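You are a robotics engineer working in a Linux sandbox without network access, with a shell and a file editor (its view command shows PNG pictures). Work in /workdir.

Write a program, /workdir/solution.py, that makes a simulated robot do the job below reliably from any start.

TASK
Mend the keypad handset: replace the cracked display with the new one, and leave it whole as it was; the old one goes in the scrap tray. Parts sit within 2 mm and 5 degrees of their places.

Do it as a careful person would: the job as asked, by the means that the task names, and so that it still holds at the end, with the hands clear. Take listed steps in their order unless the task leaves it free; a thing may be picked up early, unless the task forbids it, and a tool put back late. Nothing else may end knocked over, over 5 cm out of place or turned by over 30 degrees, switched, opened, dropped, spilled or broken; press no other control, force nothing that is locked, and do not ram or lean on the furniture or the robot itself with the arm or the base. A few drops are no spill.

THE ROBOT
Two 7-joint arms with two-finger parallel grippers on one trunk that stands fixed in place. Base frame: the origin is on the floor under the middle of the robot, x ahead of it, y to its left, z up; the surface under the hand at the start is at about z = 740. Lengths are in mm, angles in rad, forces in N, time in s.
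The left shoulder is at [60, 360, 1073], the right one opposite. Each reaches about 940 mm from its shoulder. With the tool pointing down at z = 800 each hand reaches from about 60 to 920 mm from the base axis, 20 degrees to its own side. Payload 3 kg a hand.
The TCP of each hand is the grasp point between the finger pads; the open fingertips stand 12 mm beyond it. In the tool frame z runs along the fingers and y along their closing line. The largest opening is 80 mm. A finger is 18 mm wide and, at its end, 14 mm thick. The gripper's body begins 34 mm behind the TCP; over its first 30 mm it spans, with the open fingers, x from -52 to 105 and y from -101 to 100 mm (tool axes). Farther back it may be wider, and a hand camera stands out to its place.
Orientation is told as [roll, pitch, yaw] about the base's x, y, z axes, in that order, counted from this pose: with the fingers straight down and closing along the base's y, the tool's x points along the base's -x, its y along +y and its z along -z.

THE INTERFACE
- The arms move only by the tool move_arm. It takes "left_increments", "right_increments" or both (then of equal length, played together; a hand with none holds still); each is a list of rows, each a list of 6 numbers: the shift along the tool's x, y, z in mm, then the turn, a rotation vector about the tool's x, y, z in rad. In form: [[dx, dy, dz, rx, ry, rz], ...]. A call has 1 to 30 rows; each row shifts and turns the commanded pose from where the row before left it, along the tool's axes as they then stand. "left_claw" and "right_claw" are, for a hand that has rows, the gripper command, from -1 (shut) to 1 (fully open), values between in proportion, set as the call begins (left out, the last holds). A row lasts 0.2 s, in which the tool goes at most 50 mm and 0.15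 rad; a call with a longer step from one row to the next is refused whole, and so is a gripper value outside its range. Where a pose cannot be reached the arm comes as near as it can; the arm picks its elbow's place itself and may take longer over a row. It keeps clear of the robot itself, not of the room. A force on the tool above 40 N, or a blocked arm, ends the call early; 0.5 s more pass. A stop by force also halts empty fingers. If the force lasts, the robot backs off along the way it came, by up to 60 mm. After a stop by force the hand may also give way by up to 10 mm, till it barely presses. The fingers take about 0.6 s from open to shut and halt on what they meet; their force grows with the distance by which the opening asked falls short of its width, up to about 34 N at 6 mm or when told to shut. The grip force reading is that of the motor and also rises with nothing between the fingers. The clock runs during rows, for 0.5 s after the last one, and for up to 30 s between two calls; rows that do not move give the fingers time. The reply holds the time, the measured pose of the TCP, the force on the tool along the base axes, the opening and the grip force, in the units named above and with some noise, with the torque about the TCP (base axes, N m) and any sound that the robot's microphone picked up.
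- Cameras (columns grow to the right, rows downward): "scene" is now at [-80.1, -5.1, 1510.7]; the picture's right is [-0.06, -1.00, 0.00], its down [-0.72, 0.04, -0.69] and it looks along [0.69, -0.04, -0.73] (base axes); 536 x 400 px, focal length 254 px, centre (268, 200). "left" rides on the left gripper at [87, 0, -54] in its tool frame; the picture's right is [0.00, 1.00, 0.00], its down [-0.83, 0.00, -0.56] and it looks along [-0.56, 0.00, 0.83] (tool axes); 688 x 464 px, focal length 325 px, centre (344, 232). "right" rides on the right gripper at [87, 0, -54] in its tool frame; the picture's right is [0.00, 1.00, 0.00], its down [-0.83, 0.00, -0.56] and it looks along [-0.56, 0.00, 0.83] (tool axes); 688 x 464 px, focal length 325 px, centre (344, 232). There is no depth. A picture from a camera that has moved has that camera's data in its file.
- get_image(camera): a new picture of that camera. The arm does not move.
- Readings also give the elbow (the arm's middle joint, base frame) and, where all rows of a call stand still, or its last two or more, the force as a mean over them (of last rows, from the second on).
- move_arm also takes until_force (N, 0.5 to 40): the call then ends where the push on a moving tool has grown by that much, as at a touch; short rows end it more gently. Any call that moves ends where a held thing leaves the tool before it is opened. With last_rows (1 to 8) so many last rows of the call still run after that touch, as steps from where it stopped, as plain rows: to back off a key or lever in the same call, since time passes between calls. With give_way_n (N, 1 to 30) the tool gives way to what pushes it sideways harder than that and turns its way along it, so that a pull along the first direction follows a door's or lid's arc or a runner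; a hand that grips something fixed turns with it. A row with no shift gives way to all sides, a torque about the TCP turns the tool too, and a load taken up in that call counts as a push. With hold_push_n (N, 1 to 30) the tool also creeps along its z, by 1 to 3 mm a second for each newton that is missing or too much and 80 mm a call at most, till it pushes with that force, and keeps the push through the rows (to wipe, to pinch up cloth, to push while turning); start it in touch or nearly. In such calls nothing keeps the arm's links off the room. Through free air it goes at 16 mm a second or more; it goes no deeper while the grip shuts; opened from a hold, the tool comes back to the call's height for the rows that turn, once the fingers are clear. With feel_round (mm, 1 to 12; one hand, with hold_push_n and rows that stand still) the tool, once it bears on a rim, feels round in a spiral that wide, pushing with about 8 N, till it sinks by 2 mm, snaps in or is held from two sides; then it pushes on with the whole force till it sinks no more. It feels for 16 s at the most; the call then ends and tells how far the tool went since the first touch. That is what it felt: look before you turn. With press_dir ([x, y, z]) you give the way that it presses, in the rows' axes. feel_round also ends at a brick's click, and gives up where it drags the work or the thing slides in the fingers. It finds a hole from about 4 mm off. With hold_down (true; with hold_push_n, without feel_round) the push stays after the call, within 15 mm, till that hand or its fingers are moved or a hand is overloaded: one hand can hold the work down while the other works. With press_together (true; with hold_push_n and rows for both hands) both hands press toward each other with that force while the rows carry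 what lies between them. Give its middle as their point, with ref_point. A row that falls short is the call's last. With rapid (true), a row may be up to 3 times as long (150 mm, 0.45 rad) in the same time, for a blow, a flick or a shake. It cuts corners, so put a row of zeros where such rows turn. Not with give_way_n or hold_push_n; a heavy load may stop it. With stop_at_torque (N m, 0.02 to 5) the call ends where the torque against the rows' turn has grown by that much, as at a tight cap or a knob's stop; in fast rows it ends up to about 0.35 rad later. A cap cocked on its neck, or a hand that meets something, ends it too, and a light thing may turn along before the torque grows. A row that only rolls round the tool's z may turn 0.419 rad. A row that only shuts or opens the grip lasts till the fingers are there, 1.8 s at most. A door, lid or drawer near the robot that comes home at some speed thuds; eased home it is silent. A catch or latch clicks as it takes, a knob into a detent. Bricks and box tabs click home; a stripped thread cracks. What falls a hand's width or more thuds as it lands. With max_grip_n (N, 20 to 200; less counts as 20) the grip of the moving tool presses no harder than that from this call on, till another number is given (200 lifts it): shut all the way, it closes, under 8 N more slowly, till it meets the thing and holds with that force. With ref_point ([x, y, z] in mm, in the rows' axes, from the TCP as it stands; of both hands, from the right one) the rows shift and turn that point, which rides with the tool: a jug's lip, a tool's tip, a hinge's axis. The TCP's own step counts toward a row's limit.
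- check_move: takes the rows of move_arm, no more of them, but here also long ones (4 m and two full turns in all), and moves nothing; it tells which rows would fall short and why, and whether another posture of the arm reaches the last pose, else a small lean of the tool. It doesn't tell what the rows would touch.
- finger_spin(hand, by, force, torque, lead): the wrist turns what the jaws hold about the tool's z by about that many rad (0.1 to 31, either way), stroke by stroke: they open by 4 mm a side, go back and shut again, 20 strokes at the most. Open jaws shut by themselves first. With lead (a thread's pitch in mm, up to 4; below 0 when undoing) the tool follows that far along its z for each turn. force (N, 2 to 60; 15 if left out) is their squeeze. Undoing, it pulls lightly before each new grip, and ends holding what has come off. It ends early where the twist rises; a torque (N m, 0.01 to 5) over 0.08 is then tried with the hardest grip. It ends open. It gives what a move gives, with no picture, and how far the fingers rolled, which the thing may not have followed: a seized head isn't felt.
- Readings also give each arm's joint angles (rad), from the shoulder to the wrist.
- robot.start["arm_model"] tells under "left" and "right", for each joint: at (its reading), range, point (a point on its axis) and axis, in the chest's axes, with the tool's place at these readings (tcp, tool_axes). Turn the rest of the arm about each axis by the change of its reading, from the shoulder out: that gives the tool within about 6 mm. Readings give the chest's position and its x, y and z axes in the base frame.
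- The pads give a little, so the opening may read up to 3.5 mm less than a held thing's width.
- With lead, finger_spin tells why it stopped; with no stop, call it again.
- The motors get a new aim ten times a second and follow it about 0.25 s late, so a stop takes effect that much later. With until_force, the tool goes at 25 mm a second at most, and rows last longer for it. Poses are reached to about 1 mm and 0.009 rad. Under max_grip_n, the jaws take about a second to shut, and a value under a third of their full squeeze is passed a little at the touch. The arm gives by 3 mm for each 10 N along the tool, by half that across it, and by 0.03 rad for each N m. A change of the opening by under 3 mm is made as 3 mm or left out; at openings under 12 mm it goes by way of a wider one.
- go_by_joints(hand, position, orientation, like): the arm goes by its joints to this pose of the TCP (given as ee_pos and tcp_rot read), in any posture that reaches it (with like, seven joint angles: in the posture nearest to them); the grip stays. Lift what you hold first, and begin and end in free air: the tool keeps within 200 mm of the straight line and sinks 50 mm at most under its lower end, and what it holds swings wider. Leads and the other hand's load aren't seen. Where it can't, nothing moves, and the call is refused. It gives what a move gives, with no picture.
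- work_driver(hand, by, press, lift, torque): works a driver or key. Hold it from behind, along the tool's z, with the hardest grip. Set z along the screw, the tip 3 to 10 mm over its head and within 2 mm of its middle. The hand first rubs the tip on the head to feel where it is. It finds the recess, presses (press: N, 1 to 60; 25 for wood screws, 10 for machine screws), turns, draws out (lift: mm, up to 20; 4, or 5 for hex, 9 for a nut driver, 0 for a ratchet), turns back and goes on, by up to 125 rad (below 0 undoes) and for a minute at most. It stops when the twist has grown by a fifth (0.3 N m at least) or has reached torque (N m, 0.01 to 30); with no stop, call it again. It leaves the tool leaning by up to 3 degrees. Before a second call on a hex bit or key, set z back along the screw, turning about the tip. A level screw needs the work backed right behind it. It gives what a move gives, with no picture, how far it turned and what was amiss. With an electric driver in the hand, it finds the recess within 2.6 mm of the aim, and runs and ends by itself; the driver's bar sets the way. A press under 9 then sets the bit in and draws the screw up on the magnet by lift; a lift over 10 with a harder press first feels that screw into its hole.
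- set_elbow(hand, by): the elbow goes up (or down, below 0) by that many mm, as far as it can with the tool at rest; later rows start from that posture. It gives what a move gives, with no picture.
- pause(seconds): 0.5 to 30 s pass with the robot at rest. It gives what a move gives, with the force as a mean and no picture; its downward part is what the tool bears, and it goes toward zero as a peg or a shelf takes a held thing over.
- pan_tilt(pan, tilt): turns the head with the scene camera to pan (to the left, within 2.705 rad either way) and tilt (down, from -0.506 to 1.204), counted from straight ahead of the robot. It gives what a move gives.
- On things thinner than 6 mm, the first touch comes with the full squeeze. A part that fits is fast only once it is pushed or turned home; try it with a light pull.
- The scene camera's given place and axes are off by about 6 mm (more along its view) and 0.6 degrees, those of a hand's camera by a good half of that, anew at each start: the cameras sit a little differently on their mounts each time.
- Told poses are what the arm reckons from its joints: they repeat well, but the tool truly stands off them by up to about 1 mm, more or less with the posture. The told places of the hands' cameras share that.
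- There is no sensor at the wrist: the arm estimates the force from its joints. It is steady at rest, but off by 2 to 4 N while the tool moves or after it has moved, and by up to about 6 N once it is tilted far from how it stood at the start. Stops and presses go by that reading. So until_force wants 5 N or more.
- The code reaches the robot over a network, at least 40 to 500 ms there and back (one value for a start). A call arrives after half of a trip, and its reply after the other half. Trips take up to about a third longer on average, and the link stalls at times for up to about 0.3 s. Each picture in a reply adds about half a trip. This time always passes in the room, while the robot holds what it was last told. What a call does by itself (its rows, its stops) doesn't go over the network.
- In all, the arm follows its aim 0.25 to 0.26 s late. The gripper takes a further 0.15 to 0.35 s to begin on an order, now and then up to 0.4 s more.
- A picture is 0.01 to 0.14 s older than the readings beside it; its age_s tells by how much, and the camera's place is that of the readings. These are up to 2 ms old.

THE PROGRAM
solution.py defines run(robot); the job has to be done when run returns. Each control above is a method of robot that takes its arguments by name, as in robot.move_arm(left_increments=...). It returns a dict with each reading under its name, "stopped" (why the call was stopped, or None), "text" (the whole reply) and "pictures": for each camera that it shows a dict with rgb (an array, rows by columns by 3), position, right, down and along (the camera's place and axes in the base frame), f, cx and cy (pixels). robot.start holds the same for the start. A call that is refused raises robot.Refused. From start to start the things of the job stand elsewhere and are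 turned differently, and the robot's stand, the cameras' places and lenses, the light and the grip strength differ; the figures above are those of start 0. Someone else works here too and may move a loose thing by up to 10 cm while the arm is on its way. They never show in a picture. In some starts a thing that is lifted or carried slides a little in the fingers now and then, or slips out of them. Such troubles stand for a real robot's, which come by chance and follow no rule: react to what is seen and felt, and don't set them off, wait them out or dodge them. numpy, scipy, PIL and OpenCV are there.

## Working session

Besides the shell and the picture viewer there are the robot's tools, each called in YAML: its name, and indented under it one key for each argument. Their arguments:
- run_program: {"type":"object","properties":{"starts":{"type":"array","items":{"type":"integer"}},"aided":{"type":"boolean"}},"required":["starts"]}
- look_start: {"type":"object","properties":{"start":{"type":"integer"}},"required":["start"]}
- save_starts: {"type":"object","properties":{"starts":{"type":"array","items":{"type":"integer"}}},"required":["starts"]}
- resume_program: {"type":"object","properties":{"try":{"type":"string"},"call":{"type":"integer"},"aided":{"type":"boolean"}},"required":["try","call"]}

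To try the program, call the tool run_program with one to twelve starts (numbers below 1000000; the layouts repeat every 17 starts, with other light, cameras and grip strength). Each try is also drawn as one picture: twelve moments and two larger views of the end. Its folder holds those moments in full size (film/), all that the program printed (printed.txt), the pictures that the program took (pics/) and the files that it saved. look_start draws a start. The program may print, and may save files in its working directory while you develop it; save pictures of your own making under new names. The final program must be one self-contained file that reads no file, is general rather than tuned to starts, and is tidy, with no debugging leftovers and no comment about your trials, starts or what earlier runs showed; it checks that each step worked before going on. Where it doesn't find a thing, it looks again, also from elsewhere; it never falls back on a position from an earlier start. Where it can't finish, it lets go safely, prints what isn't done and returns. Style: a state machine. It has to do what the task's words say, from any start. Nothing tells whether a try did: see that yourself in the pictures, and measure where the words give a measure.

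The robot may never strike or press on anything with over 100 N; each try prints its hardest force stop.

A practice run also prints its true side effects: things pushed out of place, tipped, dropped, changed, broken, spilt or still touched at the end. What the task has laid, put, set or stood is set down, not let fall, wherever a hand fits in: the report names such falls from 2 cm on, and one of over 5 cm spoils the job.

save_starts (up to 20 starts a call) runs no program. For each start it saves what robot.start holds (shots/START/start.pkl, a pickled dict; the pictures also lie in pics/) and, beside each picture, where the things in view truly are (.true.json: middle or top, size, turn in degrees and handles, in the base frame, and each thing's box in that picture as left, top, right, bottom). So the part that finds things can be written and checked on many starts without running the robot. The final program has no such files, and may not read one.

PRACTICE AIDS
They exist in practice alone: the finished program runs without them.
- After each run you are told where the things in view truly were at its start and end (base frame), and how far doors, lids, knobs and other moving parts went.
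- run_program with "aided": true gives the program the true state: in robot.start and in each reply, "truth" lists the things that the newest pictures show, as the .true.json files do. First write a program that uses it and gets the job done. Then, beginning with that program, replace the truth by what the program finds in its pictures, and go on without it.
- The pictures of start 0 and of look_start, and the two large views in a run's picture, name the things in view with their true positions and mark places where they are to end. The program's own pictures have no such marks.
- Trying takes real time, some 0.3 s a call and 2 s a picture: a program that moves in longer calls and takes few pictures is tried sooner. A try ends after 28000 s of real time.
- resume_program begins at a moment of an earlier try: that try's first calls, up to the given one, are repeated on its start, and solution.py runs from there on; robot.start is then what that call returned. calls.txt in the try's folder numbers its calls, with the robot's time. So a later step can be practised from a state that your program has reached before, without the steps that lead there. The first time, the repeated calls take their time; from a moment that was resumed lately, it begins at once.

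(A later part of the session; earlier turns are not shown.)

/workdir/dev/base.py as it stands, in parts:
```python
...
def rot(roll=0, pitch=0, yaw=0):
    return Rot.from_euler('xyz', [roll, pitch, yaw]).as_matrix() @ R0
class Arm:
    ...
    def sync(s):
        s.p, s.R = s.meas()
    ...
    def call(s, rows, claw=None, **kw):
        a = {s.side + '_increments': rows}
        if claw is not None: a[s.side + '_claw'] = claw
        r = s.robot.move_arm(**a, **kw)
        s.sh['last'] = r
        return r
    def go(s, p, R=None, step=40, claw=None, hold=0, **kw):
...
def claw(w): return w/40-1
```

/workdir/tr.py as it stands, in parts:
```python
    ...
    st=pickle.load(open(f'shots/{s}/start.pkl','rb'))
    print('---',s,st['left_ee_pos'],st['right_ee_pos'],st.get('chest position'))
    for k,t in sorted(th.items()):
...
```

run_program:
  starts: [1,2,3,4,5,7,8,9]
  aided: true

```text
start 1: the program ran to its end; ended at 137 s after 113 calls; force stops 1, the hardest at 40 N; side effects: none; picture: runs/007_start1/film.png
truly, at the start (base frame, mm): new display middle [583.0, -180.0, 756.0], turned -105.0 degrees; keypad middle [588.0, -35.0, 776.0], turned -90.0 degrees; phone body middle [614.0, -35.0, 767.0], turned -90.0 degrees; display frame middle [614.0, -35.0, 772.0], turned -90.0 degrees; front cover middle [614.0, -35.0, 773.0], turned -90.0 degrees; cracked display middle [638.0, -35.0, 771.0], turned -90.0 degrees; scrap tray top [599.0, 235.0, 744.0], turned -90.0 degrees; scrap tray middle [599.0, 235.0, 753.0], turned -90.0 degrees; red parts board middle [583.0, -180.0, 747.0], turned -105.0 degrees; leaflet middle [855.0, -120.0, 873.0], turned -106.0 degrees
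truly, at the end (base frame, mm): new display middle [583.0, -180.0, 756.0], turned -105.0 degrees; keypad middle [588.0, -32.0, 780.0], turned -104.0 degrees; phone body middle [614.0, -35.0, 767.0], turned -90.0 degrees; display frame middle [613.0, -39.0, 779.0], turned -103.0 degrees; front cover middle [614.0, -40.0, 787.0], turned -89.0 degrees; cracked display middle [634.0, -35.0, 772.0], turned -91.0 degrees; scrap tray top [599.0, 235.0, 744.0], turned -90.0 degrees; red parts board middle [583.0, -180.0, 747.0], turned -105.0 degrees; leaflet middle [855.0, -120.0, 873.0], turned -106.0 degrees; scrap tray middle [599.0, 235.0, 753.0], turned -90.0 degrees
.4] Fz -1.4 gap 43.4 35.1  []
t 95.1 [453.5, -5.0, 799.7] Fz 0.6 gap 43.4 34.8  []
   * keypad ([428.0, -4.0, 794.0], -90.0, 0)
   * display frame ([454.0, -4.0, 790.0], -90.0, 0)
== put
t 97.5 [613.7, -36.0, 799.6] Fz 0.2 gap 43.4 35.3  []
   * keypad ([588.0, -35.0, 793.0], -90.0, 0)
   * display frame ([614.0, -35.0, 789.0], -90.0, 0)
t 99.0 [614.0, -35.2, 788.0] Fz 4.3 gap 43.4 34.9  []
t 100.6 [614.4, -34.9, 788.1] Fz 1.3 gap 43.4 34.9 stopped in row 5 (right hand): the force on the tool changed by as much as was asked; the  []
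t 102.2 [613.6, -35.3, 788.0] Fz 4.1 gap 43.4 35.1  []
t 103.8 [614.1, -35.1, 788.0] Fz 7.9 gap 43.4 35.0  []
t 105.3 [614.1, -35.1, 788.0] Fz 11.5 gap 43.4 35.0  []
t 106.4 [613.8, -35.0, 788.1] Fz 0.8 gap 43.4 35.1  []
t 108.6 [613.8, -35.0, 788.1] Fz 0.0 gap 54.5 0.1  []
   * keypad ([587.0, -34.0, 779.0], -90.0, 7)
   * display frame ([613.0, -34.0, 778.0], -90.0, 7)
t 110.0 [612.9, -35.6, 814.6] Fz 0.7 gap 54.5 0.1  []
== pick cover
t 111.9 [582.8, 64.7, 814.4] Fz -0.3 gap 62.4 0.1  []
t 113.4 [584.0, 64.5, 759.6] Fz 0.3 gap 62.4 0.1  []
t 114.9 [583.1, 64.0, 753.5] Fz 0.7 gap 62.4 0.0  []
t 117.3 [583.1, 63.9, 753.5] Fz 0.7 gap 47.5 34.6  []
   * front cover ([585.0, 65.0, 744.0], -89.0, 0)
t 119.2 [583.6, 64.6, 761.7] Fz -0.2 gap 47.5 34.7  []
t 120.3 [583.5, 64.5, 799.6] Fz 1.1 gap 47.5 34.8  []
   * front cover ([585.0, 65.0, 790.0], -89.0, 0)
== put
t 122.3 [612.9, -35.9, 800.1] Fz 0.4 gap 47.3 35.2  []
   * keypad ([590.0, -32.0, 780.0], -103.0, 7)
   * display frame ([615.0, -38.0, 779.0], -103.0, 7)
   * front cover ([615.0, -35.0, 791.0], -90.0, 0)
t 123.8 [613.3, -35.7, 795.5] Fz 2.5 gap 47.3 35.2 stopped in row 2 (right hand): the force on the tool passed its limit at 40 N (the reading []
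t 125.4 [613.2, -35.7, 795.6] Fz 1.6 gap 47.3 34.7 stopped in row 4 (right hand): the force on the tool changed by as much as was asked; the  []
t 126.9 [613.3, -35.6, 795.5] Fz 5.4 gap 47.3 34.7  []
t 128.5 [613.6, -35.4, 795.5] Fz 9.5 gap 47.3 34.8  []
t 130.0 [613.6, -35.4, 795.4] Fz 12.5 gap 47.3 34.9  []
t 131.6 [613.6, -35.4, 795.4] Fz 16.5 gap 47.3 34.6  []
t 132.7 [613.0, -35.8, 795.5] Fz 2.0 gap 47.3 34.5  []
t 135.0 [613.0, -35.8, 795.5] Fz 1.7 gap 58.2 0.0  []
   * keypad ([588.0, -32.0, 780.0], -104.0, 7)
   * display frame ([613.0, -39.0, 779.0], -103.0, 7)
   * front cover ([614.0, -40.0, 787.0], -89.0, 8)
   * cracked display ([634.0, -35.0, 772.0], -91.0, 3)
t 136.5 [614.2, -35.3, 814.5] Fz 0.8 gap 58.2 0.1  []

start 2: the program ran to its end; ended at 117 s after 113 calls; force stops 0; side effects: none; picture: runs/007_start2/film.png
truly, at the start (base frame, mm): new display middle [728.0, -208.0, 756.0], turned -110.0 degrees; keypad middle [688.0, -35.0, 776.0], turned -90.0 degrees; phone body middle [714.0, -35.0, 767.0], turned -90.0 degrees; display frame middle [714.0, -35.0, 772.0], turned -90.0 degrees; front cover middle [714.0, -35.0, 773.0], turned -90.0 degrees; cracked display middle [738.0, -35.0, 771.0], turned -90.0 degrees; scrap tray top [699.0, 235.0, 744.0], turned -90.0 degrees; red parts board middle [728.0, -208.0, 747.0], turned -110.0 degrees; scrap tray middle [699.0, 235.0, 753.0], turned -90.0 degrees
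truly, at the end (base frame, mm): new display middle [728.0, -208.0, 756.0], turned -110.0 degrees; keypad middle [689.0, -53.0, 778.0], turned -114.0 degrees; phone body middle [714.0, -35.0, 767.0], turned -90.0 degrees; display frame middle [713.0, -61.0, 772.0], turned -114.0 degrees; front cover middle [714.0, -41.0, 781.0], turned -90.0 degrees; cracked display middle [735.0, -27.0, 773.0], turned -113.0 degrees; scrap tray top [699.0, 235.0, 744.0], turned -90.0 degrees; red parts board middle [728.0, -208.0, 747.0], turned -110.0 degrees; leaflet middle [974.0, 2.0, 873.0], turned -102.0 degrees; scrap tray middle [699.0, 235.0, 753.0], turned -90.0 degrees
0.0, 0)
t 80.3 [553.8, -5.6, 761.4] Fz -0.7 gap 43.6 32.1  []
t 81.3 [554.3, -5.5, 799.4] Fz -1.0 gap 43.6 32.1  []
   * keypad ([528.0, -6.0, 793.0], -91.0, 0)
   * display frame ([554.0, -6.0, 789.0], -90.0, 0)
== put
t 83.2 [714.1, -35.9, 799.8] Fz -0.5 gap 43.6 31.6  []
   * keypad ([688.0, -37.0, 794.0], -91.0, 0)
   * display frame ([714.0, -37.0, 790.0], -90.0, 0)
t 84.3 [714.5, -35.8, 787.6] Fz 3.8 gap 43.6 32.0  []
t 85.9 [714.6, -35.6, 787.6] Fz 0.6 gap 43.6 32.4 stopped in row 5 (right hand): the force on the tool changed by as much as was asked; the  []
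t 87.3 [714.5, -35.6, 787.7] Fz 3.3 gap 43.6 31.5  []
t 88.7 [714.8, -35.5, 787.6] Fz 6.6 gap 43.6 31.4  []
t 90.0 [714.8, -35.5, 787.6] Fz 10.1 gap 43.6 32.8  []
t 91.0 [713.6, -35.5, 787.6] Fz 0.2 gap 43.6 31.7  []
t 93.0 [714.2, -35.3, 787.5] Fz -0.4 gap 54.5 0.1  []
   * keypad ([687.0, -36.0, 780.0], -91.0, 9)
   * display frame ([714.0, -37.0, 780.0], -91.0, 9)
   * cracked display ([734.0, -27.0, 772.0], -113.0, 3)
t 94.1 [713.5, -34.7, 815.5] Fz -0.3 gap 54.5 0.1  []
== pick cover
t 95.7 [683.0, 65.4, 814.0] Fz -0.6 gap 62.4 0.1  []
t 96.8 [683.5, 64.8, 759.4] Fz 0.4 gap 62.4 0.1  []
t 98.2 [683.5, 65.0, 753.5] Fz 0.4 gap 62.4 0.1  []
t 100.4 [683.4, 64.9, 753.5] Fz 0.3 gap 47.5 31.4  []
   * front cover ([685.0, 64.0, 744.0], -89.0, 0)
t 101.9 [683.4, 65.0, 761.3] Fz 0.1 gap 47.5 31.9  []
t 102.8 [682.9, 65.7, 799.6] Fz -1.4 gap 47.5 32.3  []
   * front cover ([684.0, 65.0, 790.0], -89.0, 0)
== put
t 104.3 [713.6, -34.8, 799.5] Fz -0.9 gap 47.5 31.9  []
   * keypad ([688.0, -43.0, 780.0], -108.0, 11)
   * display frame ([714.0, -50.0, 776.0], -108.0, 11)
   * front cover ([714.0, -36.0, 790.0], -89.0, 0)
t 105.4 [714.7, -34.5, 792.2] Fz 9.1 gap 47.5 31.2  []
t 106.9 [714.7, -34.4, 792.2] Fz 0.1 gap 47.5 31.5 stopped in row 4 (right hand): the force on the tool changed by as much as was asked; the  []
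t 108.2 [713.9, -34.3, 792.0] Fz 3.7 gap 47.5 32.4  []
t 109.6 [714.0, -34.3, 792.0] Fz 7.4 gap 47.5 31.9  []
t 111.0 [714.4, -34.2, 792.0] Fz 10.8 gap 47.5 31.7  []
t 112.3 [714.4, -34.2, 792.0] Fz 13.8 gap 47.5 31.9  []
t 113.3 [713.2, -33.9, 792.1] Fz 0.2 gap 47.5 31.8  []
t 115.5 [713.3, -35.2, 792.1] Fz -0.2 gap 58.4 0.1  []
   * keypad ([689.0, -53.0, 778.0], -114.0, 16)
   * display frame ([713.0, -61.0, 772.0], -114.0, 16)
   * front cover ([714.0, -41.0, 781.0], -90.0, 3)
   * cracked display ([735.0, -27.0, 773.0], -113.0, 4)
t 116.6 [712.8, -35.4, 814.4] Fz -0.1 gap 58.4 0.2  []

start 3: the program ran to its end; ended at 128 s after 113 calls; force stops 0; side effects: none; picture: runs/007_start3/film.png
truly, at the start (base frame, mm): new display middle [534.0, -171.0, 756.0], turned -72.0 degrees; keypad middle [638.0, 15.0, 776.0], turned -90.0 degrees; phone body middle [664.0, 15.0, 767.0], turned -90.0 degrees; display frame middle [664.0, 15.0, 772.0], turned -90.0 degrees; front cover middle [664.0, 15.0, 773.0], turned -90.0 degrees; cracked display middle [688.0, 15.0, 771.0], turned -90.0 degrees; scrap tray top [649.0, 285.0, 744.0], turned -90.0 degrees; red parts board middle [534.0, -171.0, 747.0], turned -72.0 degrees; scrap tray middle [649.0, 285.0, 753.0], turned -90.0 degrees
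truly, at the end (base frame, mm): new display middle [534.0, -171.0, 756.0], turned -72.0 degrees; keypad middle [638.0, 15.0, 777.0], turned -91.0 degrees; phone body middle [664.0, 15.0, 767.0], turned -90.0 degrees; display frame middle [664.0, 15.0, 773.0], turned -91.0 degrees; front cover middle [664.0, 12.0, 777.0], turned -92.0 degrees; cracked display middle [589.0, -49.0, 747.0], turned -124.0 degrees; scrap tray top [649.0, 285.0, 744.0], turned -90.0 degrees; leaflet middle [883.0, 33.0, 873.0], turned -86.0 degrees; red parts board middle [534.0, -171.0, 747.0], turned -72.0 degrees; scrap tray middle [649.0, 285.0, 753.0], turned -90.0 degrees
5.0, 747.0], -89.0, 0)
   * display frame ([504.0, 45.0, 743.0], -90.0, 0)
t 87.7 [504.1, 45.3, 760.5] Fz -1.8 gap 43.6 30.2  []
t 88.7 [504.1, 45.1, 799.7] Fz -0.9 gap 43.6 29.9  []
   * keypad ([478.0, 44.0, 794.0], -89.0, 0)
   * display frame ([504.0, 44.0, 790.0], -90.0, 0)
== put
t 90.8 [664.7, 15.2, 799.0] Fz 0.6 gap 43.6 29.9  []
   * keypad ([638.0, 14.0, 794.0], -89.0, 0)
   * display frame ([664.0, 14.0, 790.0], -90.0, 0)
t 92.1 [664.5, 14.9, 785.8] Fz -0.5 gap 43.6 30.0  []
t 93.9 [664.4, 15.7, 783.1] Fz 0.1 gap 43.6 30.0 stopped in row 6 (left hand): the force on the tool changed by as much as was asked; the c []
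t 95.3 [664.5, 15.6, 783.0] Fz 3.7 gap 43.6 30.3  []
t 96.8 [664.5, 15.5, 782.9] Fz 7.4 gap 43.6 30.4  []
t 98.3 [664.6, 15.5, 782.8] Fz 11.4 gap 43.6 30.2  []
t 99.3 [664.5, 15.6, 783.1] Fz 0.6 gap 43.6 29.6  []
t 101.6 [664.2, 15.2, 782.9] Fz -0.5 gap 54.5 0.1  []
   * keypad ([638.0, 15.0, 777.0], -89.0, 2)
   * display frame ([664.0, 15.0, 774.0], -90.0, 2)
t 102.9 [664.1, 14.3, 814.1] Fz -0.8 gap 54.5 0.1  []
== pick cover
t 104.6 [634.3, 114.6, 815.0] Fz -1.2 gap 62.5 0.1  []
t 105.8 [633.9, 114.3, 760.1] Fz 0.5 gap 62.5 0.1  []
t 107.3 [634.9, 114.6, 754.2] Fz 0.2 gap 62.5 0.1  []
t 109.7 [634.9, 114.6, 754.1] Fz 0.0 gap 47.6 29.6  []
   * front cover ([635.0, 113.0, 744.0], -91.0, 0)
t 111.4 [634.6, 114.7, 761.9] Fz -0.1 gap 47.6 30.2  []
t 112.5 [634.7, 113.8, 799.9] Fz -1.1 gap 47.6 30.1  []
   * front cover ([634.0, 113.0, 790.0], -91.0, 0)
   * cracked display ([581.0, 93.0, 796.0], -91.0, 0)
== put
t 114.2 [664.0, 14.3, 799.8] Fz -0.1 gap 47.6 30.7  []
   * front cover ([664.0, 13.0, 790.0], -90.0, 0)
   * cracked display ([611.0, -8.0, 795.0], -91.0, 0)
t 115.4 [664.6, 14.2, 788.8] Fz 4.7 gap 47.6 29.6  []
t 117.2 [664.7, 14.1, 789.3] Fz 0.4 gap 47.6 29.9 stopped in row 5 (left hand): the force on the tool changed by as much as was asked; the c []
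t 118.6 [664.5, 14.2, 788.8] Fz 3.7 gap 47.6 29.7  []
t 120.1 [664.5, 14.3, 788.8] Fz 7.7 gap 47.6 30.2  []
t 121.5 [664.6, 14.0, 788.7] Fz 11.2 gap 47.6 30.3  []
t 123.0 [664.7, 14.0, 788.6] Fz 14.4 gap 47.6 29.5  []
t 124.0 [664.1, 14.5, 789.5] Fz 1.6 gap 47.6 30.5  []
t 126.2 [664.3, 14.3, 788.5] Fz -0.6 gap 57.6 0.0  []
   * keypad ([638.0, 15.0, 777.0], -91.0, 0)
   * display frame ([664.0, 15.0, 773.0], -91.0, 0)
   * front cover ([664.0, 12.0, 777.0], -92.0, 8)
   * cracked display ([589.0, -49.0, 747.0], -124.0, 17)
t 127.5 [663.0, 15.8, 814.3] Fz -1.6 gap 57.6 0.1  []

start 4: the program ran to its end; ended at 128 s after 113 calls; force stops 0; side effects: none; picture: runs/007_start4/film.png
truly, at the start (base frame, mm): new display middle [617.0, -211.0, 756.0], turned -61.0 degrees; keypad middle [638.0, -85.0, 776.0], turned -90.0 degrees; phone body middle [664.0, -85.0, 767.0], turned -90.0 degrees; display frame middle [664.0, -85.0, 772.0], turned -90.0 degrees; front cover middle [664.0, -85.0, 773.0], turned -90.0 degrees; cracked display middle [688.0, -85.0, 771.0], turned -90.0 degrees; scrap tray top [649.0, 185.0, 744.0], turned -90.0 degrees; red parts board middle [617.0, -211.0, 747.0], turned -61.0 degrees; scrap tray middle [649.0, 185.0, 753.0], turned -90.0 degrees
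truly, at the end (base frame, mm): new display middle [617.0, -211.0, 756.0], turned -61.0 degrees; keypad middle [638.0, -85.0, 777.0], turned -90.0 degrees; phone body middle [664.0, -85.0, 767.0], turned -90.0 degrees; display frame middle [664.0, -85.0, 774.0], turned -90.0 degrees; front cover middle [664.0, -85.0, 774.0], turned -90.0 degrees; cracked display middle [688.0, -85.0, 771.0], turned -90.0 degrees; scrap tray top [649.0, 185.0, 744.0], turned -90.0 degrees; red parts board middle [617.0, -211.0, 747.0], turned -61.0 degrees; scrap tray middle [649.0, 185.0, 753.0], turned -90.0 degrees; leaflet middle [956.0, -29.0, 873.0], turned -88.0 degrees
 pick frame
t 80.5 [504.0, -54.7, 815.7] Fz 0.0 gap 57.7 0.1  []
t 81.8 [503.6, -55.2, 759.5] Fz 1.5 gap 57.7 0.1  []
t 83.3 [503.6, -55.4, 753.5] Fz 1.2 gap 57.7 0.0  []
t 85.5 [503.5, -55.4, 753.5] Fz 1.3 gap 43.7 29.0  []
   * keypad ([478.0, -56.0, 747.0], -90.0, 0)
t 87.2 [504.1, -55.0, 761.5] Fz -0.7 gap 43.7 28.9  []
t 88.2 [504.3, -55.2, 800.1] Fz -1.6 gap 43.7 28.7  []
   * keypad ([478.0, -55.0, 794.0], -90.0, 0)
   * display frame ([504.0, -55.0, 790.0], -90.0, 0)
== put
t 90.3 [664.0, -86.2, 799.2] Fz 0.6 gap 43.7 29.1  []
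   * keypad ([638.0, -86.0, 792.0], -90.0, 2)
   * display frame ([664.0, -86.0, 789.0], -90.0, 2)
t 91.5 [663.9, -85.6, 786.3] Fz 1.3 gap 43.7 29.2  []
t 93.4 [664.1, -85.4, 784.2] Fz 2.1 gap 43.7 28.9 stopped in row 6 (right hand): the force on the tool changed by as much as was asked; the  []
t 94.9 [664.1, -85.3, 784.0] Fz 5.3 gap 43.7 29.6  []
t 96.3 [664.1, -85.3, 783.9] Fz 9.6 gap 43.7 29.2  []
t 97.8 [664.2, -85.2, 783.4] Fz 11.2 gap 43.7 28.6  []
t 98.9 [664.2, -85.2, 783.9] Fz 1.9 gap 43.7 28.8  []
t 101.2 [664.2, -85.1, 783.9] Fz 1.3 gap 53.6 0.1  []
   * keypad ([638.0, -85.0, 777.0], -90.0, 2)
   * display frame ([664.0, -85.0, 774.0], -90.0, 2)
t 102.4 [664.1, -85.2, 814.9] Fz -0.7 gap 53.6 0.0  []
== pick cover
t 104.3 [633.8, 14.9, 814.4] Fz 0.9 gap 61.4 0.0  []
t 105.5 [634.3, 15.1, 760.6] Fz 0.0 gap 61.4 0.2  []
t 107.0 [633.7, 15.1, 754.1] Fz 0.2 gap 61.4 0.1  []
t 109.2 [633.7, 15.1, 754.2] Fz 0.1 gap 47.4 28.9  []
t 110.9 [633.9, 15.2, 761.9] Fz -1.9 gap 47.4 28.9  []
t 112.0 [634.0, 14.4, 799.9] Fz -0.4 gap 47.4 29.6  []
   * front cover ([634.0, 15.0, 790.0], -90.0, 0)
== put
t 113.8 [663.8, -84.8, 800.2] Fz -0.6 gap 47.4 28.8  []
   * front cover ([663.0, -85.0, 790.0], -90.0, 0)
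t 115.1 [664.1, -85.0, 786.8] Fz -0.4 gap 47.4 29.2  []
t 116.9 [664.5, -84.9, 784.1] Fz 1.3 gap 47.4 28.7 stopped in row 6 (right hand): the force on the tool changed by as much as was asked; the  []
t 118.3 [664.6, -84.9, 784.0] Fz 5.0 gap 47.4 29.6  []
t 119.8 [664.5, -84.9, 784.0] Fz 8.2 gap 47.4 29.4  []
t 121.2 [664.6, -84.8, 783.9] Fz 12.0 gap 47.4 29.4  []
t 122.7 [664.7, -84.8, 783.9] Fz 15.9 gap 47.4 29.2  []
t 123.7 [664.0, -85.1, 784.2] Fz 1.4 gap 47.4 29.1  []
t 126.0 [664.0, -85.1, 784.2] Fz 0.6 gap 58.5 0.2  []
   * keypad ([638.0, -85.0, 777.0], -90.0, 1)
   * display frame ([664.0, -85.0, 774.0], -90.0, 1)
   * front cover ([664.0, -85.0, 774.0], -90.0, 0)
t 127.2 [663.3, -84.7, 815.1] Fz 0.3 gap 58.5 0.0  []

start 5: the program ran to its end; ended at 130 s after 113 calls; force stops 0; side effects: none; picture: runs/007_start5/film.png
truly, at the start (base frame, mm): new display middle [641.0, -189.0, 756.0], turned -88.0 degrees; keypad middle [688.0, 15.0, 776.0], turned -90.0 degrees; phone body middle [714.0, 15.0, 767.0], turned -90.0 degrees; display frame middle [714.0, 15.0, 772.0], turned -90.0 degrees; front cover middle [714.0, 15.0, 773.0], turned -90.0 degrees; cracked display middle [738.0, 15.0, 771.0], turned -90.0 degrees; scrap tray top [699.0, 285.0, 744.0], turned -90.0 degrees; red parts board middle [641.0, -189.0, 747.0], turned -88.0 degrees; scrap tray middle [699.0, 285.0, 753.0], turned -90.0 degrees
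truly, at the end (base frame, mm): new display middle [641.0, -189.0, 756.0], turned -88.0 degrees; keypad middle [688.0, 15.0, 777.0], turned -90.0 degrees; phone body middle [714.0, 15.0, 767.0], turned -90.0 degrees; display frame middle [714.0, 15.0, 774.0], turned -90.0 degrees; front cover middle [714.0, 15.0, 774.0], turned -90.0 degrees; cracked display middle [738.0, 15.0, 771.0], turned -90.0 degrees; scrap tray top [699.0, 285.0, 744.0], turned -90.0 degrees; leaflet middle [918.0, 87.0, 873.0], turned -100.0 degrees; red parts board middle [641.0, -189.0, 747.0], turned -88.0 degrees; scrap tray middle [699.0, 285.0, 753.0], turned -90.0 degrees
771.0], -90.0, 0)
t 79.9 [737.8, 15.1, 815.2] Fz 0.3 gap 47.8 0.0  []
== pick frame
t 82.0 [553.8, 45.4, 815.3] Fz -1.1 gap 57.8 0.0  []
t 83.3 [554.4, 45.3, 759.9] Fz 0.4 gap 57.8 0.2  []
t 84.8 [554.2, 45.6, 753.5] Fz 1.0 gap 57.8 0.0  []
t 87.3 [554.2, 45.6, 753.5] Fz 1.0 gap 43.5 31.7  []
t 89.1 [554.5, 45.2, 761.7] Fz -0.4 gap 43.5 30.9  []
t 90.1 [554.5, 45.4, 799.9] Fz 0.3 gap 43.5 31.2  []
   * keypad ([528.0, 46.0, 794.0], -90.0, 0)
   * display frame ([554.0, 46.0, 790.0], -90.0, 0)
== put
t 92.3 [713.5, 15.6, 799.5] Fz -0.9 gap 43.5 30.9  []
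   * keypad ([688.0, 16.0, 793.0], -90.0, 0)
   * display frame ([714.0, 16.0, 789.0], -90.0, 0)
t 93.6 [714.0, 14.9, 786.0] Fz 0.5 gap 43.5 30.8  []
t 95.9 [714.8, 14.9, 784.0] Fz 0.8 gap 43.5 31.3 stopped in row 8 (left hand): the force on the tool changed by as much as was asked; the c []
t 97.3 [714.5, 15.0, 783.8] Fz 3.5 gap 43.5 31.4  []
t 98.8 [714.6, 15.0, 783.8] Fz 6.7 gap 43.5 31.1  []
t 100.3 [714.8, 14.9, 783.7] Fz 10.1 gap 43.5 31.3  []
t 101.3 [714.1, 14.9, 783.8] Fz 0.8 gap 43.5 31.0  []
t 103.4 [713.9, 15.1, 783.5] Fz 0.4 gap 54.5 0.1  []
   * keypad ([688.0, 15.0, 777.0], -91.0, 2)
   * display frame ([714.0, 15.0, 774.0], -91.0, 2)
t 104.7 [713.1, 14.8, 814.9] Fz -1.3 gap 54.5 0.0  []
== pick cover
t 106.6 [683.8, 115.6, 814.7] Fz -0.2 gap 62.4 0.0  []
t 107.9 [683.9, 114.8, 759.6] Fz 1.3 gap 62.4 0.0  []
t 109.4 [683.4, 114.9, 753.4] Fz 1.8 gap 62.4 0.1  []
t 111.7 [683.4, 114.9, 753.5] Fz 1.9 gap 47.5 31.2  []
t 113.4 [683.2, 115.2, 761.8] Fz 0.0 gap 47.5 30.8  []
t 114.5 [683.3, 115.2, 800.1] Fz -0.1 gap 47.5 31.4  []
   * front cover ([684.0, 116.0, 791.0], -90.0, 0)
== put
t 116.3 [712.8, 15.0, 799.8] Fz 0.4 gap 47.5 31.7  []
   * front cover ([714.0, 16.0, 790.0], -90.0, 0)
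t 117.7 [713.3, 15.2, 786.5] Fz 0.0 gap 47.5 31.1  []
t 119.3 [712.9, 14.9, 783.7] Fz 0.8 gap 47.5 30.5 stopped in row 5 (left hand): the force on the tool changed by as much as was asked; the c []
t 120.8 [713.1, 14.7, 783.6] Fz 3.9 gap 47.5 30.8  []
t 122.2 [713.2, 14.7, 783.6] Fz 7.2 gap 47.5 30.7  []
t 123.7 [713.3, 14.6, 783.5] Fz 10.9 gap 47.5 31.4  []
t 125.2 [713.4, 14.5, 783.5] Fz 14.5 gap 47.5 31.4  []
t 126.2 [712.9, 15.0, 783.7] Fz 0.9 gap 47.5 31.2  []
t 128.5 [713.1, 15.4, 783.6] Fz -0.1 gap 57.5 0.0  []
   * keypad ([688.0, 15.0, 777.0], -90.0, 1)
   * display frame ([714.0, 15.0, 774.0], -90.0, 1)
   * front cover ([714.0, 15.0, 774.0], -90.0, 0)
t 129.8 [714.5, 15.8, 815.0] Fz 0.3 gap 57.5 0.0  []

start 7: the program ran to its end; ended at 118 s after 113 calls; force stops 0; side effects: none; picture: runs/007_start7/film.png
truly, at the start (base frame, mm): new display middle [574.0, 1.0, 756.0], turned -69.0 degrees; keypad middle [688.0, 65.0, 776.0], turned -90.0 degrees; phone body middle [714.0, 65.0, 767.0], turned -90.0 degrees; display frame middle [714.0, 65.0, 772.0], turned -90.0 degrees; front cover middle [714.0, 65.0, 773.0], turned -90.0 degrees; cracked display middle [738.0, 65.0, 771.0], turned -90.0 degrees; scrap tray top [699.0, 335.0, 744.0], turned -90.0 degrees; red parts board middle [574.0, 1.0, 747.0], turned -69.0 degrees; scrap tray middle [699.0, 335.0, 753.0], turned -90.0 degrees
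truly, at the end (base frame, mm): new display middle [574.0, 1.0, 756.0], turned -69.0 degrees; keypad middle [684.0, 66.0, 777.0], turned -91.0 degrees; phone body middle [714.0, 65.0, 767.0], turned -90.0 degrees; display frame middle [714.0, 65.0, 772.0], turned -89.0 degrees; front cover middle [713.0, 65.0, 777.0], turned -90.0 degrees; cracked display middle [738.0, 65.0, 771.0], turned -90.0 degrees; scrap tray top [699.0, 335.0, 744.0], turned -90.0 degrees; red parts board middle [574.0, 1.0, 747.0], turned -69.0 degrees; leaflet middle [948.0, 115.0, 873.0], turned -80.0 degrees; scrap tray middle [699.0, 335.0, 753.0], turned -90.0 degrees
as asked; the c []
t 72.3 [738.7, 64.9, 782.5] Fz 0.3 gap 48.3 0.1  []
   * display frame ([714.0, 65.0, 774.0], -89.0, 2)
t 73.4 [737.3, 65.5, 814.8] Fz -0.6 gap 48.3 0.0  []
== pick frame
t 75.3 [554.0, 96.3, 815.0] Fz 0.0 gap 58.2 0.0  []
t 76.4 [553.2, 96.1, 759.8] Fz 0.5 gap 58.2 0.1  []
t 77.7 [553.6, 95.9, 753.3] Fz 0.4 gap 58.2 0.1  []
t 79.9 [553.6, 95.9, 753.3] Fz 0.3 gap 40.5 28.0  []
   * keypad ([524.0, 96.0, 743.0], -90.0, 1)
t 81.4 [553.4, 95.8, 761.7] Fz -1.4 gap 40.5 27.8  []
t 82.4 [553.5, 96.5, 799.4] Fz -0.6 gap 40.5 27.6  []
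   * keypad ([524.0, 97.0, 789.0], -90.0, 1)
== put
t 84.4 [713.0, 66.1, 799.3] Fz 0.9 gap 40.5 28.2  []
   * keypad ([684.0, 67.0, 789.0], -91.0, 1)
t 85.5 [713.4, 65.8, 786.9] Fz 2.4 gap 40.5 27.4  ['heard: snap']
t 87.0 [713.4, 65.9, 786.9] Fz 0.0 gap 40.5 28.5 stopped in row 5 (left hand): the force on the tool changed by as much as was asked; the c []
t 88.3 [713.7, 65.7, 786.9] Fz 3.6 gap 40.5 27.5  []
t 89.7 [714.2, 65.7, 786.7] Fz 7.1 gap 40.5 27.5  []
t 91.1 [714.3, 65.6, 786.7] Fz 10.3 gap 40.5 27.8  []
t 92.0 [713.2, 65.4, 786.7] Fz 0.9 gap 40.5 27.6  []
t 94.2 [713.2, 65.3, 786.7] Fz 0.3 gap 53.5 0.0  []
   * keypad ([684.0, 66.0, 777.0], -91.0, 2)
   * display frame ([714.0, 65.0, 772.0], -89.0, 0)
t 95.3 [713.7, 64.7, 814.6] Fz -0.9 gap 53.5 0.0  []
== pick cover
t 96.9 [683.7, 164.8, 814.4] Fz -0.2 gap 61.5 0.1  []
t 98.0 [684.6, 164.7, 760.0] Fz 0.4 gap 61.5 0.0  []
t 99.4 [684.5, 164.8, 753.5] Fz 0.8 gap 61.5 0.0  []
t 101.6 [684.5, 164.8, 753.6] Fz 0.9 gap 47.7 28.2  []
t 103.1 [683.9, 164.8, 761.9] Fz -1.9 gap 47.7 28.1  []
t 104.0 [684.5, 164.9, 799.8] Fz 0.0 gap 47.7 28.2  []
   * front cover ([683.0, 165.0, 790.0], -90.0, 0)
== put
t 105.7 [714.1, 64.5, 800.0] Fz 0.0 gap 47.7 27.8  []
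   * front cover ([713.0, 65.0, 790.0], -90.0, 0)
t 106.7 [714.2, 64.9, 788.7] Fz 5.5 gap 47.7 28.0  []
t 108.6 [714.4, 64.7, 786.7] Fz 1.6 gap 47.7 27.5 stopped in row 6 (left hand): the force on the tool changed by as much as was asked; the c []
t 109.9 [714.4, 64.6, 786.8] Fz 3.8 gap 47.7 28.3  []
t 111.3 [714.5, 64.6, 786.7] Fz 7.5 gap 47.7 27.9  []
t 112.7 [714.5, 64.6, 786.7] Fz 11.4 gap 47.7 28.3  []
t 114.1 [714.6, 64.6, 786.7] Fz 15.1 gap 47.7 27.9  []
t 115.0 [714.7, 64.6, 786.9] Fz 0.0 gap 47.7 28.2  []
t 117.0 [713.8, 64.9, 786.5] Fz 0.1 gap 57.5 0.1  []
   * keypad ([684.0, 66.0, 777.0], -91.0, 0)
   * front cover ([713.0, 65.0, 777.0], -90.0, 4)
t 118.1 [713.9, 65.1, 814.7] Fz -0.1 gap 57.5 0.0  []

start 8: the program ran to its end; ended at 120 s after 113 calls; force stops 0; side effects: none; picture: runs/007_start8/film.png
truly, at the start (base frame, mm): new display middle [554.0, -249.0, 756.0], turned -118.0 degrees; keypad middle [638.0, -135.0, 776.0], turned -90.0 degrees; phone body middle [664.0, -135.0, 767.0], turned -90.0 degrees; display frame middle [664.0, -135.0, 772.0], turned -90.0 degrees; front cover middle [664.0, -135.0, 773.0], turned -90.0 degrees; cracked display middle [688.0, -135.0, 771.0], turned -90.0 degrees; scrap tray top [649.0, 135.0, 744.0], turned -90.0 degrees; red parts board middle [554.0, -249.0, 747.0], turned -118.0 degrees; scrap tray middle [649.0, 135.0, 753.0], turned -90.0 degrees; leaflet middle [886.0, -94.0, 873.0], turned -86.0 degrees
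truly, at the end (base frame, mm): new display middle [554.0, -249.0, 756.0], turned -118.0 degrees; keypad middle [474.0, -127.0, 747.0], turned -74.0 degrees; phone body middle [664.0, -135.0, 767.0], turned -90.0 degrees; display frame middle [522.0, -107.0, 743.0], turned -90.0 degrees; front cover middle [664.0, -135.0, 774.0], turned -90.0 degrees; cracked display middle [688.0, -135.0, 771.0], turned -90.0 degrees; scrap tray top [649.0, 135.0, 744.0], turned -90.0 degrees; red parts board middle [554.0, -249.0, 747.0], turned -118.0 degrees; leaflet middle [886.0, -94.0, 873.0], turned -86.0 degrees; scrap tray middle [649.0, 135.0, 753.0], turned -90.0 degrees
 was asked; the  []
t 73.7 [687.0, -135.0, 782.3] Fz 0.1 gap 47.8 0.1  []
   * cracked display ([688.0, -135.0, 771.0], -90.0, 0)
t 74.8 [688.4, -135.2, 815.1] Fz 0.5 gap 47.8 0.0  []
== pick frame
t 76.8 [504.1, -104.6, 815.2] Fz 1.9 gap 57.8 0.2  []
t 77.9 [504.6, -105.1, 759.2] Fz 0.5 gap 57.8 0.0  []
t 79.4 [504.5, -105.5, 753.4] Fz 0.7 gap 57.8 0.1  []
t 81.6 [504.5, -105.6, 753.4] Fz 0.7 gap 43.5 34.0  []
   * keypad ([478.0, -106.0, 747.0], -90.0, 0)
t 83.1 [504.4, -105.2, 761.5] Fz -0.3 gap 43.5 34.0  []
t 84.3 [504.7, -104.8, 800.1] Fz 0.7 gap 32.1 0.0 stopped in row 2 (right hand): the held thing left the tool; the commanded pose is now the []
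   * keypad ([474.0, -127.0, 747.0], -74.0, 8)
   * display frame ([522.0, -107.0, 743.0], -90.0, 0)
== put
t 86.2 [664.2, -135.6, 800.4] Fz 1.9 gap 0.0 22.9  []
t 87.3 [664.2, -135.3, 787.2] Fz 0.2 gap 0.0 23.8  []
t 88.6 [664.2, -135.4, 785.1] Fz 0.8 gap 0.0 23.5 stopped in row 3 (right hand): the force on the tool changed by as much as was asked; the  []
t 90.0 [664.3, -135.3, 785.0] Fz 4.5 gap 0.0 23.8  []
t 91.4 [664.3, -135.2, 784.9] Fz 8.7 gap 0.0 23.5  []
t 92.8 [664.3, -135.1, 784.8] Fz 12.7 gap 0.0 22.6  []
t 93.8 [664.3, -135.1, 785.1] Fz 1.2 gap 0.0 23.3  []
t 96.0 [664.3, -135.1, 785.1] Fz 0.5 gap 53.7 0.1  []
t 97.1 [663.5, -134.3, 815.1] Fz 0.7 gap 53.7 0.0  []
== pick cover
t 98.6 [633.4, -34.9, 814.8] Fz 0.4 gap 61.8 0.0  []
t 99.9 [633.7, -34.4, 759.8] Fz 0.6 gap 61.8 0.1  []
t 101.2 [633.9, -34.6, 754.3] Fz 2.5 gap 61.8 0.0  []
t 103.4 [633.9, -34.6, 754.3] Fz 2.6 gap 47.2 33.1  []
t 104.9 [634.4, -34.4, 762.5] Fz 0.1 gap 47.2 34.0  []
t 105.9 [633.5, -35.1, 800.0] Fz -1.5 gap 47.2 34.2  []
   * front cover ([634.0, -35.0, 786.0], -90.0, 4)
== put
t 107.5 [664.1, -134.7, 799.4] Fz 0.1 gap 47.2 34.1  []
   * front cover ([665.0, -135.0, 786.0], -90.0, 4)
t 108.6 [663.8, -134.6, 788.3] Fz 3.7 gap 47.2 33.9  []
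t 110.1 [663.8, -134.7, 788.4] Fz 1.2 gap 47.2 34.3 stopped in row 5 (right hand): the force on the tool changed by as much as was asked; the  []
t 111.4 [663.8, -134.6, 788.2] Fz 4.1 gap 47.2 33.6  []
t 112.8 [663.9, -134.6, 787.9] Fz 8.3 gap 47.2 34.2  []
t 114.2 [664.0, -134.5, 787.8] Fz 12.2 gap 47.2 34.0  []
t 115.6 [664.1, -134.6, 787.5] Fz 16.2 gap 47.2 33.9  []
t 116.6 [664.0, -134.7, 788.0] Fz 1.9 gap 47.2 33.6  []
t 118.8 [664.0, -134.7, 788.0] Fz 0.2 gap 58.3 0.0  []
   * front cover ([664.0, -135.0, 774.0], -90.0, 0)
t 120.0 [664.1, -134.7, 814.2] Fz -1.7 gap 58.3 0.1  []

start 9: the program ran to its end; ended at 128 s after 113 calls; force stops 0; side effects: none; picture: runs/007_start9/film.png
truly, at the start (base frame, mm): new display middle [671.0, -251.0, 756.0], turned -69.0 degrees; keypad middle [688.0, -35.0, 776.0], turned -90.0 degrees; phone body middle [714.0, -35.0, 767.0], turned -90.0 degrees; display frame middle [714.0, -35.0, 772.0], turned -90.0 degrees; front cover middle [714.0, -35.0, 773.0], turned -90.0 degrees; cracked display middle [738.0, -35.0, 771.0], turned -90.0 degrees; scrap tray top [699.0, 235.0, 744.0], turned -90.0 degrees; scrap tray middle [699.0, 235.0, 753.0], turned -90.0 degrees; red parts board middle [671.0, -251.0, 747.0], turned -69.0 degrees
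truly, at the end (base frame, mm): new display middle [671.0, -251.0, 756.0], turned -69.0 degrees; keypad middle [688.0, -35.0, 777.0], turned -91.0 degrees; phone body middle [714.0, -35.0, 767.0], turned -90.0 degrees; display frame middle [714.0, -35.0, 774.0], turned -91.0 degrees; front cover middle [714.0, -35.0, 774.0], turned -90.0 degrees; cracked display middle [738.0, -35.0, 771.0], turned -90.0 degrees; scrap tray top [699.0, 235.0, 744.0], turned -90.0 degrees; red parts board middle [671.0, -251.0, 747.0], turned -69.0 degrees; scrap tray middle [699.0, 235.0, 753.0], turned -90.0 degrees; leaflet middle [1024.0, -38.0, 873.0], turned -93.0 degrees
.0  []
t 82.3 [553.8, -5.2, 759.2] Fz -0.5 gap 57.7 0.1  []
t 83.8 [553.9, -5.5, 753.2] Fz -1.1 gap 57.7 0.1  []
t 86.0 [553.9, -5.6, 753.2] Fz -1.1 gap 43.4 39.1  []
   * keypad ([528.0, -5.0, 747.0], -90.0, 0)
   * display frame ([554.0, -5.0, 743.0], -90.0, 0)
t 87.6 [553.7, -5.3, 760.8] Fz -1.8 gap 43.4 39.2  []
t 88.7 [553.9, -4.3, 799.3] Fz -2.4 gap 43.4 38.6  []
   * keypad ([528.0, -4.0, 794.0], -90.0, 0)
   * display frame ([554.0, -4.0, 790.0], -90.0, 0)
== put
t 91.0 [714.1, -34.8, 799.6] Fz -1.6 gap 43.4 38.7  []
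   * keypad ([688.0, -35.0, 793.0], -90.0, 0)
   * display frame ([714.0, -35.0, 789.0], -90.0, 0)
t 92.3 [713.6, -34.8, 786.2] Fz -1.4 gap 43.4 39.2  []
t 94.5 [713.6, -34.8, 783.2] Fz -1.4 gap 43.4 39.1 stopped in row 8 (right hand): the force on the tool changed by as much as was asked; the  []
t 95.9 [713.7, -34.8, 783.1] Fz 2.2 gap 43.4 39.2  []
t 97.4 [713.7, -34.7, 783.0] Fz 6.0 gap 43.4 38.7  []
t 98.8 [713.7, -34.7, 782.9] Fz 9.5 gap 43.4 38.4  []
t 99.9 [713.6, -34.7, 783.2] Fz -0.7 gap 43.4 38.7  []
t 101.9 [713.6, -34.7, 783.2] Fz -1.5 gap 54.2 0.0  []
   * keypad ([688.0, -35.0, 777.0], -90.0, 2)
   * display frame ([714.0, -35.0, 774.0], -90.0, 2)
t 103.2 [714.1, -35.5, 814.8] Fz -2.6 gap 54.2 0.0  []
== pick cover
t 104.8 [684.2, 65.0, 814.6] Fz -2.5 gap 62.3 0.0  []
t 106.1 [684.4, 64.7, 759.6] Fz -1.3 gap 62.3 0.1  []
t 107.6 [684.6, 65.3, 753.4] Fz -1.9 gap 62.3 0.0  []
t 109.6 [684.6, 65.3, 753.4] Fz -1.9 gap 47.6 38.6  []
t 111.3 [684.4, 65.2, 761.0] Fz -2.6 gap 47.6 38.4  []
t 112.3 [684.5, 65.1, 800.1] Fz -2.0 gap 47.6 39.6  []
   * front cover ([684.0, 65.0, 791.0], -90.0, 0)
== put
t 114.0 [713.9, -35.3, 799.7] Fz -2.6 gap 47.6 38.9  []
   * front cover ([714.0, -35.0, 790.0], -90.0, 0)
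t 115.2 [714.0, -34.8, 786.0] Fz -1.3 gap 47.6 39.0  []
t 117.5 [714.2, -34.7, 783.6] Fz -1.0 gap 47.6 39.3 stopped in row 8 (right hand): the force on the tool changed by as much as was asked; the  []
t 118.9 [714.3, -34.7, 783.5] Fz 2.5 gap 47.6 38.6  []
t 120.4 [714.4, -34.7, 783.5] Fz 5.9 gap 47.6 38.9  []
t 121.8 [714.4, -34.7, 783.4] Fz 8.9 gap 47.6 38.8  []
t 123.3 [714.5, -34.6, 783.4] Fz 12.3 gap 47.6 38.6  []
t 124.3 [713.7, -34.8, 783.5] Fz -0.4 gap 47.6 38.8  []
t 126.5 [713.7, -34.8, 783.5] Fz -1.2 gap 58.4 0.0  []
   * keypad ([688.0, -35.0, 777.0], -91.0, 1)
   * display frame ([714.0, -35.0, 774.0], -91.0, 1)
   * front cover ([714.0, -35.0, 774.0], -90.0, 0)
t 127.8 [714.3, -35.7, 814.7] Fz -1.1 gap 58.4 0.0  []
```

```bash
cd /workdir; for s in 1 2 3 7 8; do echo "#### $s"; awk '/^==/{printf "\n%s:", $0} /\*/{ sub(/^ *\* /,""); gsub(/\.0/,""); gsub(/(cracked|display|front) /,""); printf " %s", $0} /left the tool/{printf " LEFT@%s%s%s%s",$2,$3,$4,$5} /heard/{printf " %s",$NF}' runs/007_start$s/printed.txt | tail -n +2 | head -9 | cut -c1-420; done; for s in 4 5 9; do grep -c "left the tool" runs/007_start$s/printed.txt; done
```

```text
#### 1
== pick cover: pop'] keypad ([588, -34, 776], -90, 0) cover ([614, -35, 790], -90, 0)
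== put: cover ([584, 65, 790], -90, 0) cover ([584, 66, 744], -90, 0)
== pick frame: pop'] keypad ([589, -34, 794], -90, 0) frame ([615, -34, 790], -90, 0)
== put: keypad ([428, -5, 794], -90, 0) frame ([454, -5, 790], -90, 0) keypad ([428, -5, 747], -90, 0) frame ([454, -5, 743], -90, 0)
== pick old: ([638, -34, 789], -90, 0)
== put: LEFT@56.7[464.1,75.1,800.4] ([460, 77, 742], -88, 0) ([460, 76, 742], -88, 0)
== pick old: ([460, 75, 742], -90, 0) ([460, 75, 789], -90, 0)
== put: ([634, -35, 789], -90, 0) ([635, -35, 772], -91, 3)
== pick frame: keypad ([428, -4, 747], -90, 0) keypad ([428, -4, 794], -90, 0) frame ([454, -4, 790], -90, 0)
#### 2
== pick cover: leaflet ([974, 2, 873], -102, 0) keypad ([688, -36, 776], -90, 0) frame ([714, -36, 772], -90, 0) pop'] cover ([714, -36, 790], -90, 0)
== put: cover ([684, 64, 790], -90, 0) cover ([684, 60, 744], -90, 0)
== pick frame: pop'] keypad ([688, -36, 793], -90, 0) frame ([714, -36, 789], -90, 0)
== put: keypad ([528, -6, 794], -90, 0) frame ([554, -5, 790], -90, 0) keypad ([528, -6, 747], -90, 0) frame ([554, -5, 743], -90, 0)
== pick old: ([738, -36, 772], -90, 2) ([737, -37, 788], -90, 2)
== put: ([564, 74, 789], -90, 2) ([564, 74, 742], -90, 0)
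== pick old: ([564, 74, 789], -90, 0)
== put: LEFT@66.2[737.5,-35.5,799.9] ([735, -31, 772], -104, 3) ([733, -27, 774], -113, 9) ([733, -28, 772], -113, 3)
== pick frame: keypad ([528, -6, 747], -91, 0) frame ([554, -6, 743], -90, 0) keypad ([528, -6, 793], -91, 0) frame ([554, -6, 789], -90, 0)
#### 3
== pick cover: leaflet ([883, 33, 873], -86, 0) pop'] keypad ([638, 14, 776], -90, 0) frame ([664, 14, 772], -90, 0) cover ([664, 14, 789], -90, 0)
== put: cover ([634, 115, 790], -90, 0) cover ([635, 114, 744], -90, 0)
== pick frame: pop'] keypad ([638, 13, 794], -90, 0) frame ([664, 14, 790], -90, 0)
== put: keypad ([478, 44, 794], -90, 0) frame ([504, 44, 790], -90, 0) keypad ([478, 44, 747], -90, 0) frame ([504, 44, 743], -90, 0)
== pick old: ([688, 14, 771], -90, 0) ([688, 13, 789], -90, 0)
== put: LEFT@52.2[536.0,110.7,800.4] ([582, 93, 750], -91, 0)
== pick old:
== put:
== pick frame: keypad ([478, 45, 747], -89, 0) frame ([504, 45, 743], -90, 0) keypad ([478, 44, 794], -89, 0) frame ([504, 44, 790], -90, 0)
#### 7
== pick cover: leaflet ([948, 115, 873], -80, 0) pop'] cover ([714, 66, 773], -90, 0) cover ([714, 66, 790], -90, 0)
== put: cover ([684, 166, 790], -90, 0) cover ([684, 165, 744], -90, 0)
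== pick frame: pop'] keypad ([687, 65, 786], -89, 4) frame ([714, 65, 774], -90, 1)
== put: keypad ([527, 95, 786], -89, 4) keypad ([527, 95, 742], -89, 0)
== pick old: frame ([714, 65, 792], -90, 1)
== put: frame ([540, 175, 791], -90, 1) frame ([540, 175, 743], -90, 0)
== pick old: frame ([540, 175, 791], -90, 0)
== put: frame ([714, 66, 790], -91, 0) frame ([714, 65, 774], -89, 2)
== pick frame: keypad ([524, 96, 743], -90, 1) keypad ([524, 97, 789], -90, 1)
#### 8
== pick cover: pop'] cover ([664, -135, 790], -90, 0)
== put: cover ([634, -35, 790], -90, 0) cover ([634, -35, 744], -90, 0)
== pick frame: pop'] keypad ([638, -136, 793], -90, 0) frame ([664, -136, 789], -90, 0)
== put: keypad ([478, -105, 793], -90, 0) frame ([504, -105, 789], -90, 0) keypad ([478, -105, 747], -90, 0) frame ([504, -105, 743], -90, 0)
== pick old: ([688, -135, 789], -90, 0)
== put: ([514, -25, 789], -90, 0) ([514, -26, 742], -90, 0)
== pick old: ([515, -25, 742], -90, 0) ([514, -25, 789], -90, 0)
== put: ([688, -135, 789], -90, 0) ([688, -135, 771], -90, 0)
== pick frame: keypad ([478, -106, 747], -90, 0) LEFT@84.3[504.7,-104.8,800.1] keypad ([474, -127, 747], -74, 8) frame ([522, -107, 743], -90, 0)
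0
0
0
```

```bash
cd /workdir; cat > dev/e7.py <<'E'
def run(robot):
    sh={'last':robot.start}
    L,A=Arm(robot,'left',sh),Arm(robot,'right',sh)
    log=open('log.txt','w')
    def show(r,tag=''):
        print('t',r['time'],r['right_ee_pos'],r['right_tcp_rot'],'F',r['right_contact_force'],'gap',r['right_finger_gap'],(r['stopped'] or '')[:60],[l for l in r['text'].split('\n') if 'heard' in l],file=log,flush=True)
    A.show=show; L.show=lambda r:0
    L.go([400,420,1050])
    ph=np.array([714,-35.])
    def put(xy,z,w):
        A.go([*xy,800],rot(),hold=1); A.go([*xy,z+4],hold=1); A.go([*xy,z-6],step=1,until_force=6)
        A.go(A.p,claw=claw(w+10),hold=5); A.go([*xy,815],hold=1)
    def pick(xy,z,w):
        A.go([*xy,815],rot(),claw=claw(w+14),hold=1); A.go([*xy,z+6]); A.go([*xy,z],step=3,hold=2)
        A.go(A.p,claw=-1,hold=5); A.go([*xy,z+8],step=2)
    def trial(z,offs):
        for dx,dy in offs:
            print('=====',dx,dy,file=log)
            A.go([*(ph+[dx,dy]),z+6],rot(),hold=2)
            A.go([*(ph+[dx,dy]),z-3],step=1,until_force=6)
            for f in (10,15,20,25,30):
                r=A.call([[0.]*6]*8,hold_push_n=f); print('  push',f,end=' ',file=log); show(r)
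                if 'heard' in r['text']: break
            A.sync()
            A.go([*(ph+[dx,dy]),z+8],step=2,hold=1)
    offs=[(0,0),(1,0),(-1,0),(0,1),(0,-1),(2,0),(-2,0),(0,2),(0,-2)]
    pick(ph,783,48); trial(783,offs); A.go([*ph,800]); put(ph+[-30,100],754,48)
    pick(ph+[-26,0],787.7,38); A.go([*(ph+[-26,0]),805]); put(ph+[-160,30],754,38)
    pick(ph,782.5,44); trial(782.5,offs)
E
cat dev/base.py dev/e7.py > solution.py
```

```text
(no output)
```

run_program:
  starts: [9]

```text
start 9: the program ran to its end; ended at 337 s after 169 calls; force stops 4, the hardest at 52 N; side effects: kp body is still touched; kp frame is still touched; picture: runs/008_start9/film.png
truly, at the start (base frame, mm): new display middle [671.0, -251.0, 756.0], turned -69.0 degrees; keypad middle [688.0, -35.0, 776.0], turned -90.0 degrees; phone body middle [714.0, -35.0, 767.0], turned -90.0 degrees; display frame middle [714.0, -35.0, 772.0], turned -90.0 degrees; front cover middle [714.0, -35.0, 773.0], turned -90.0 degrees; cracked display middle [738.0, -35.0, 771.0], turned -90.0 degrees; scrap tray top [699.0, 235.0, 744.0], turned -90.0 degrees; scrap tray middle [699.0, 235.0, 753.0], turned -90.0 degrees; red parts board middle [671.0, -251.0, 747.0], turned -69.0 degrees
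truly, at the end (base frame, mm): new display middle [671.0, -251.0, 756.0], turned -69.0 degrees; keypad middle [655.0, 37.0, 750.0], turned 107.0 degrees; phone body middle [714.0, -35.0, 767.0], turned -90.0 degrees; display frame middle [716.0, -14.0, 791.0], turned -96.0 degrees; front cover middle [706.0, 83.0, 744.0], turned 99.0 degrees; cracked display middle [737.0, -38.0, 772.0], turned -94.0 degrees; scrap tray top [699.0, 235.0, 744.0], turned -90.0 degrees; red parts board middle [671.0, -251.0, 747.0], turned -69.0 degrees; scrap tray middle [699.0, 235.0, 753.0], turned -90.0 degrees; leaflet middle [1024.0, -38.0, 873.0], turned -93.0 degrees
```

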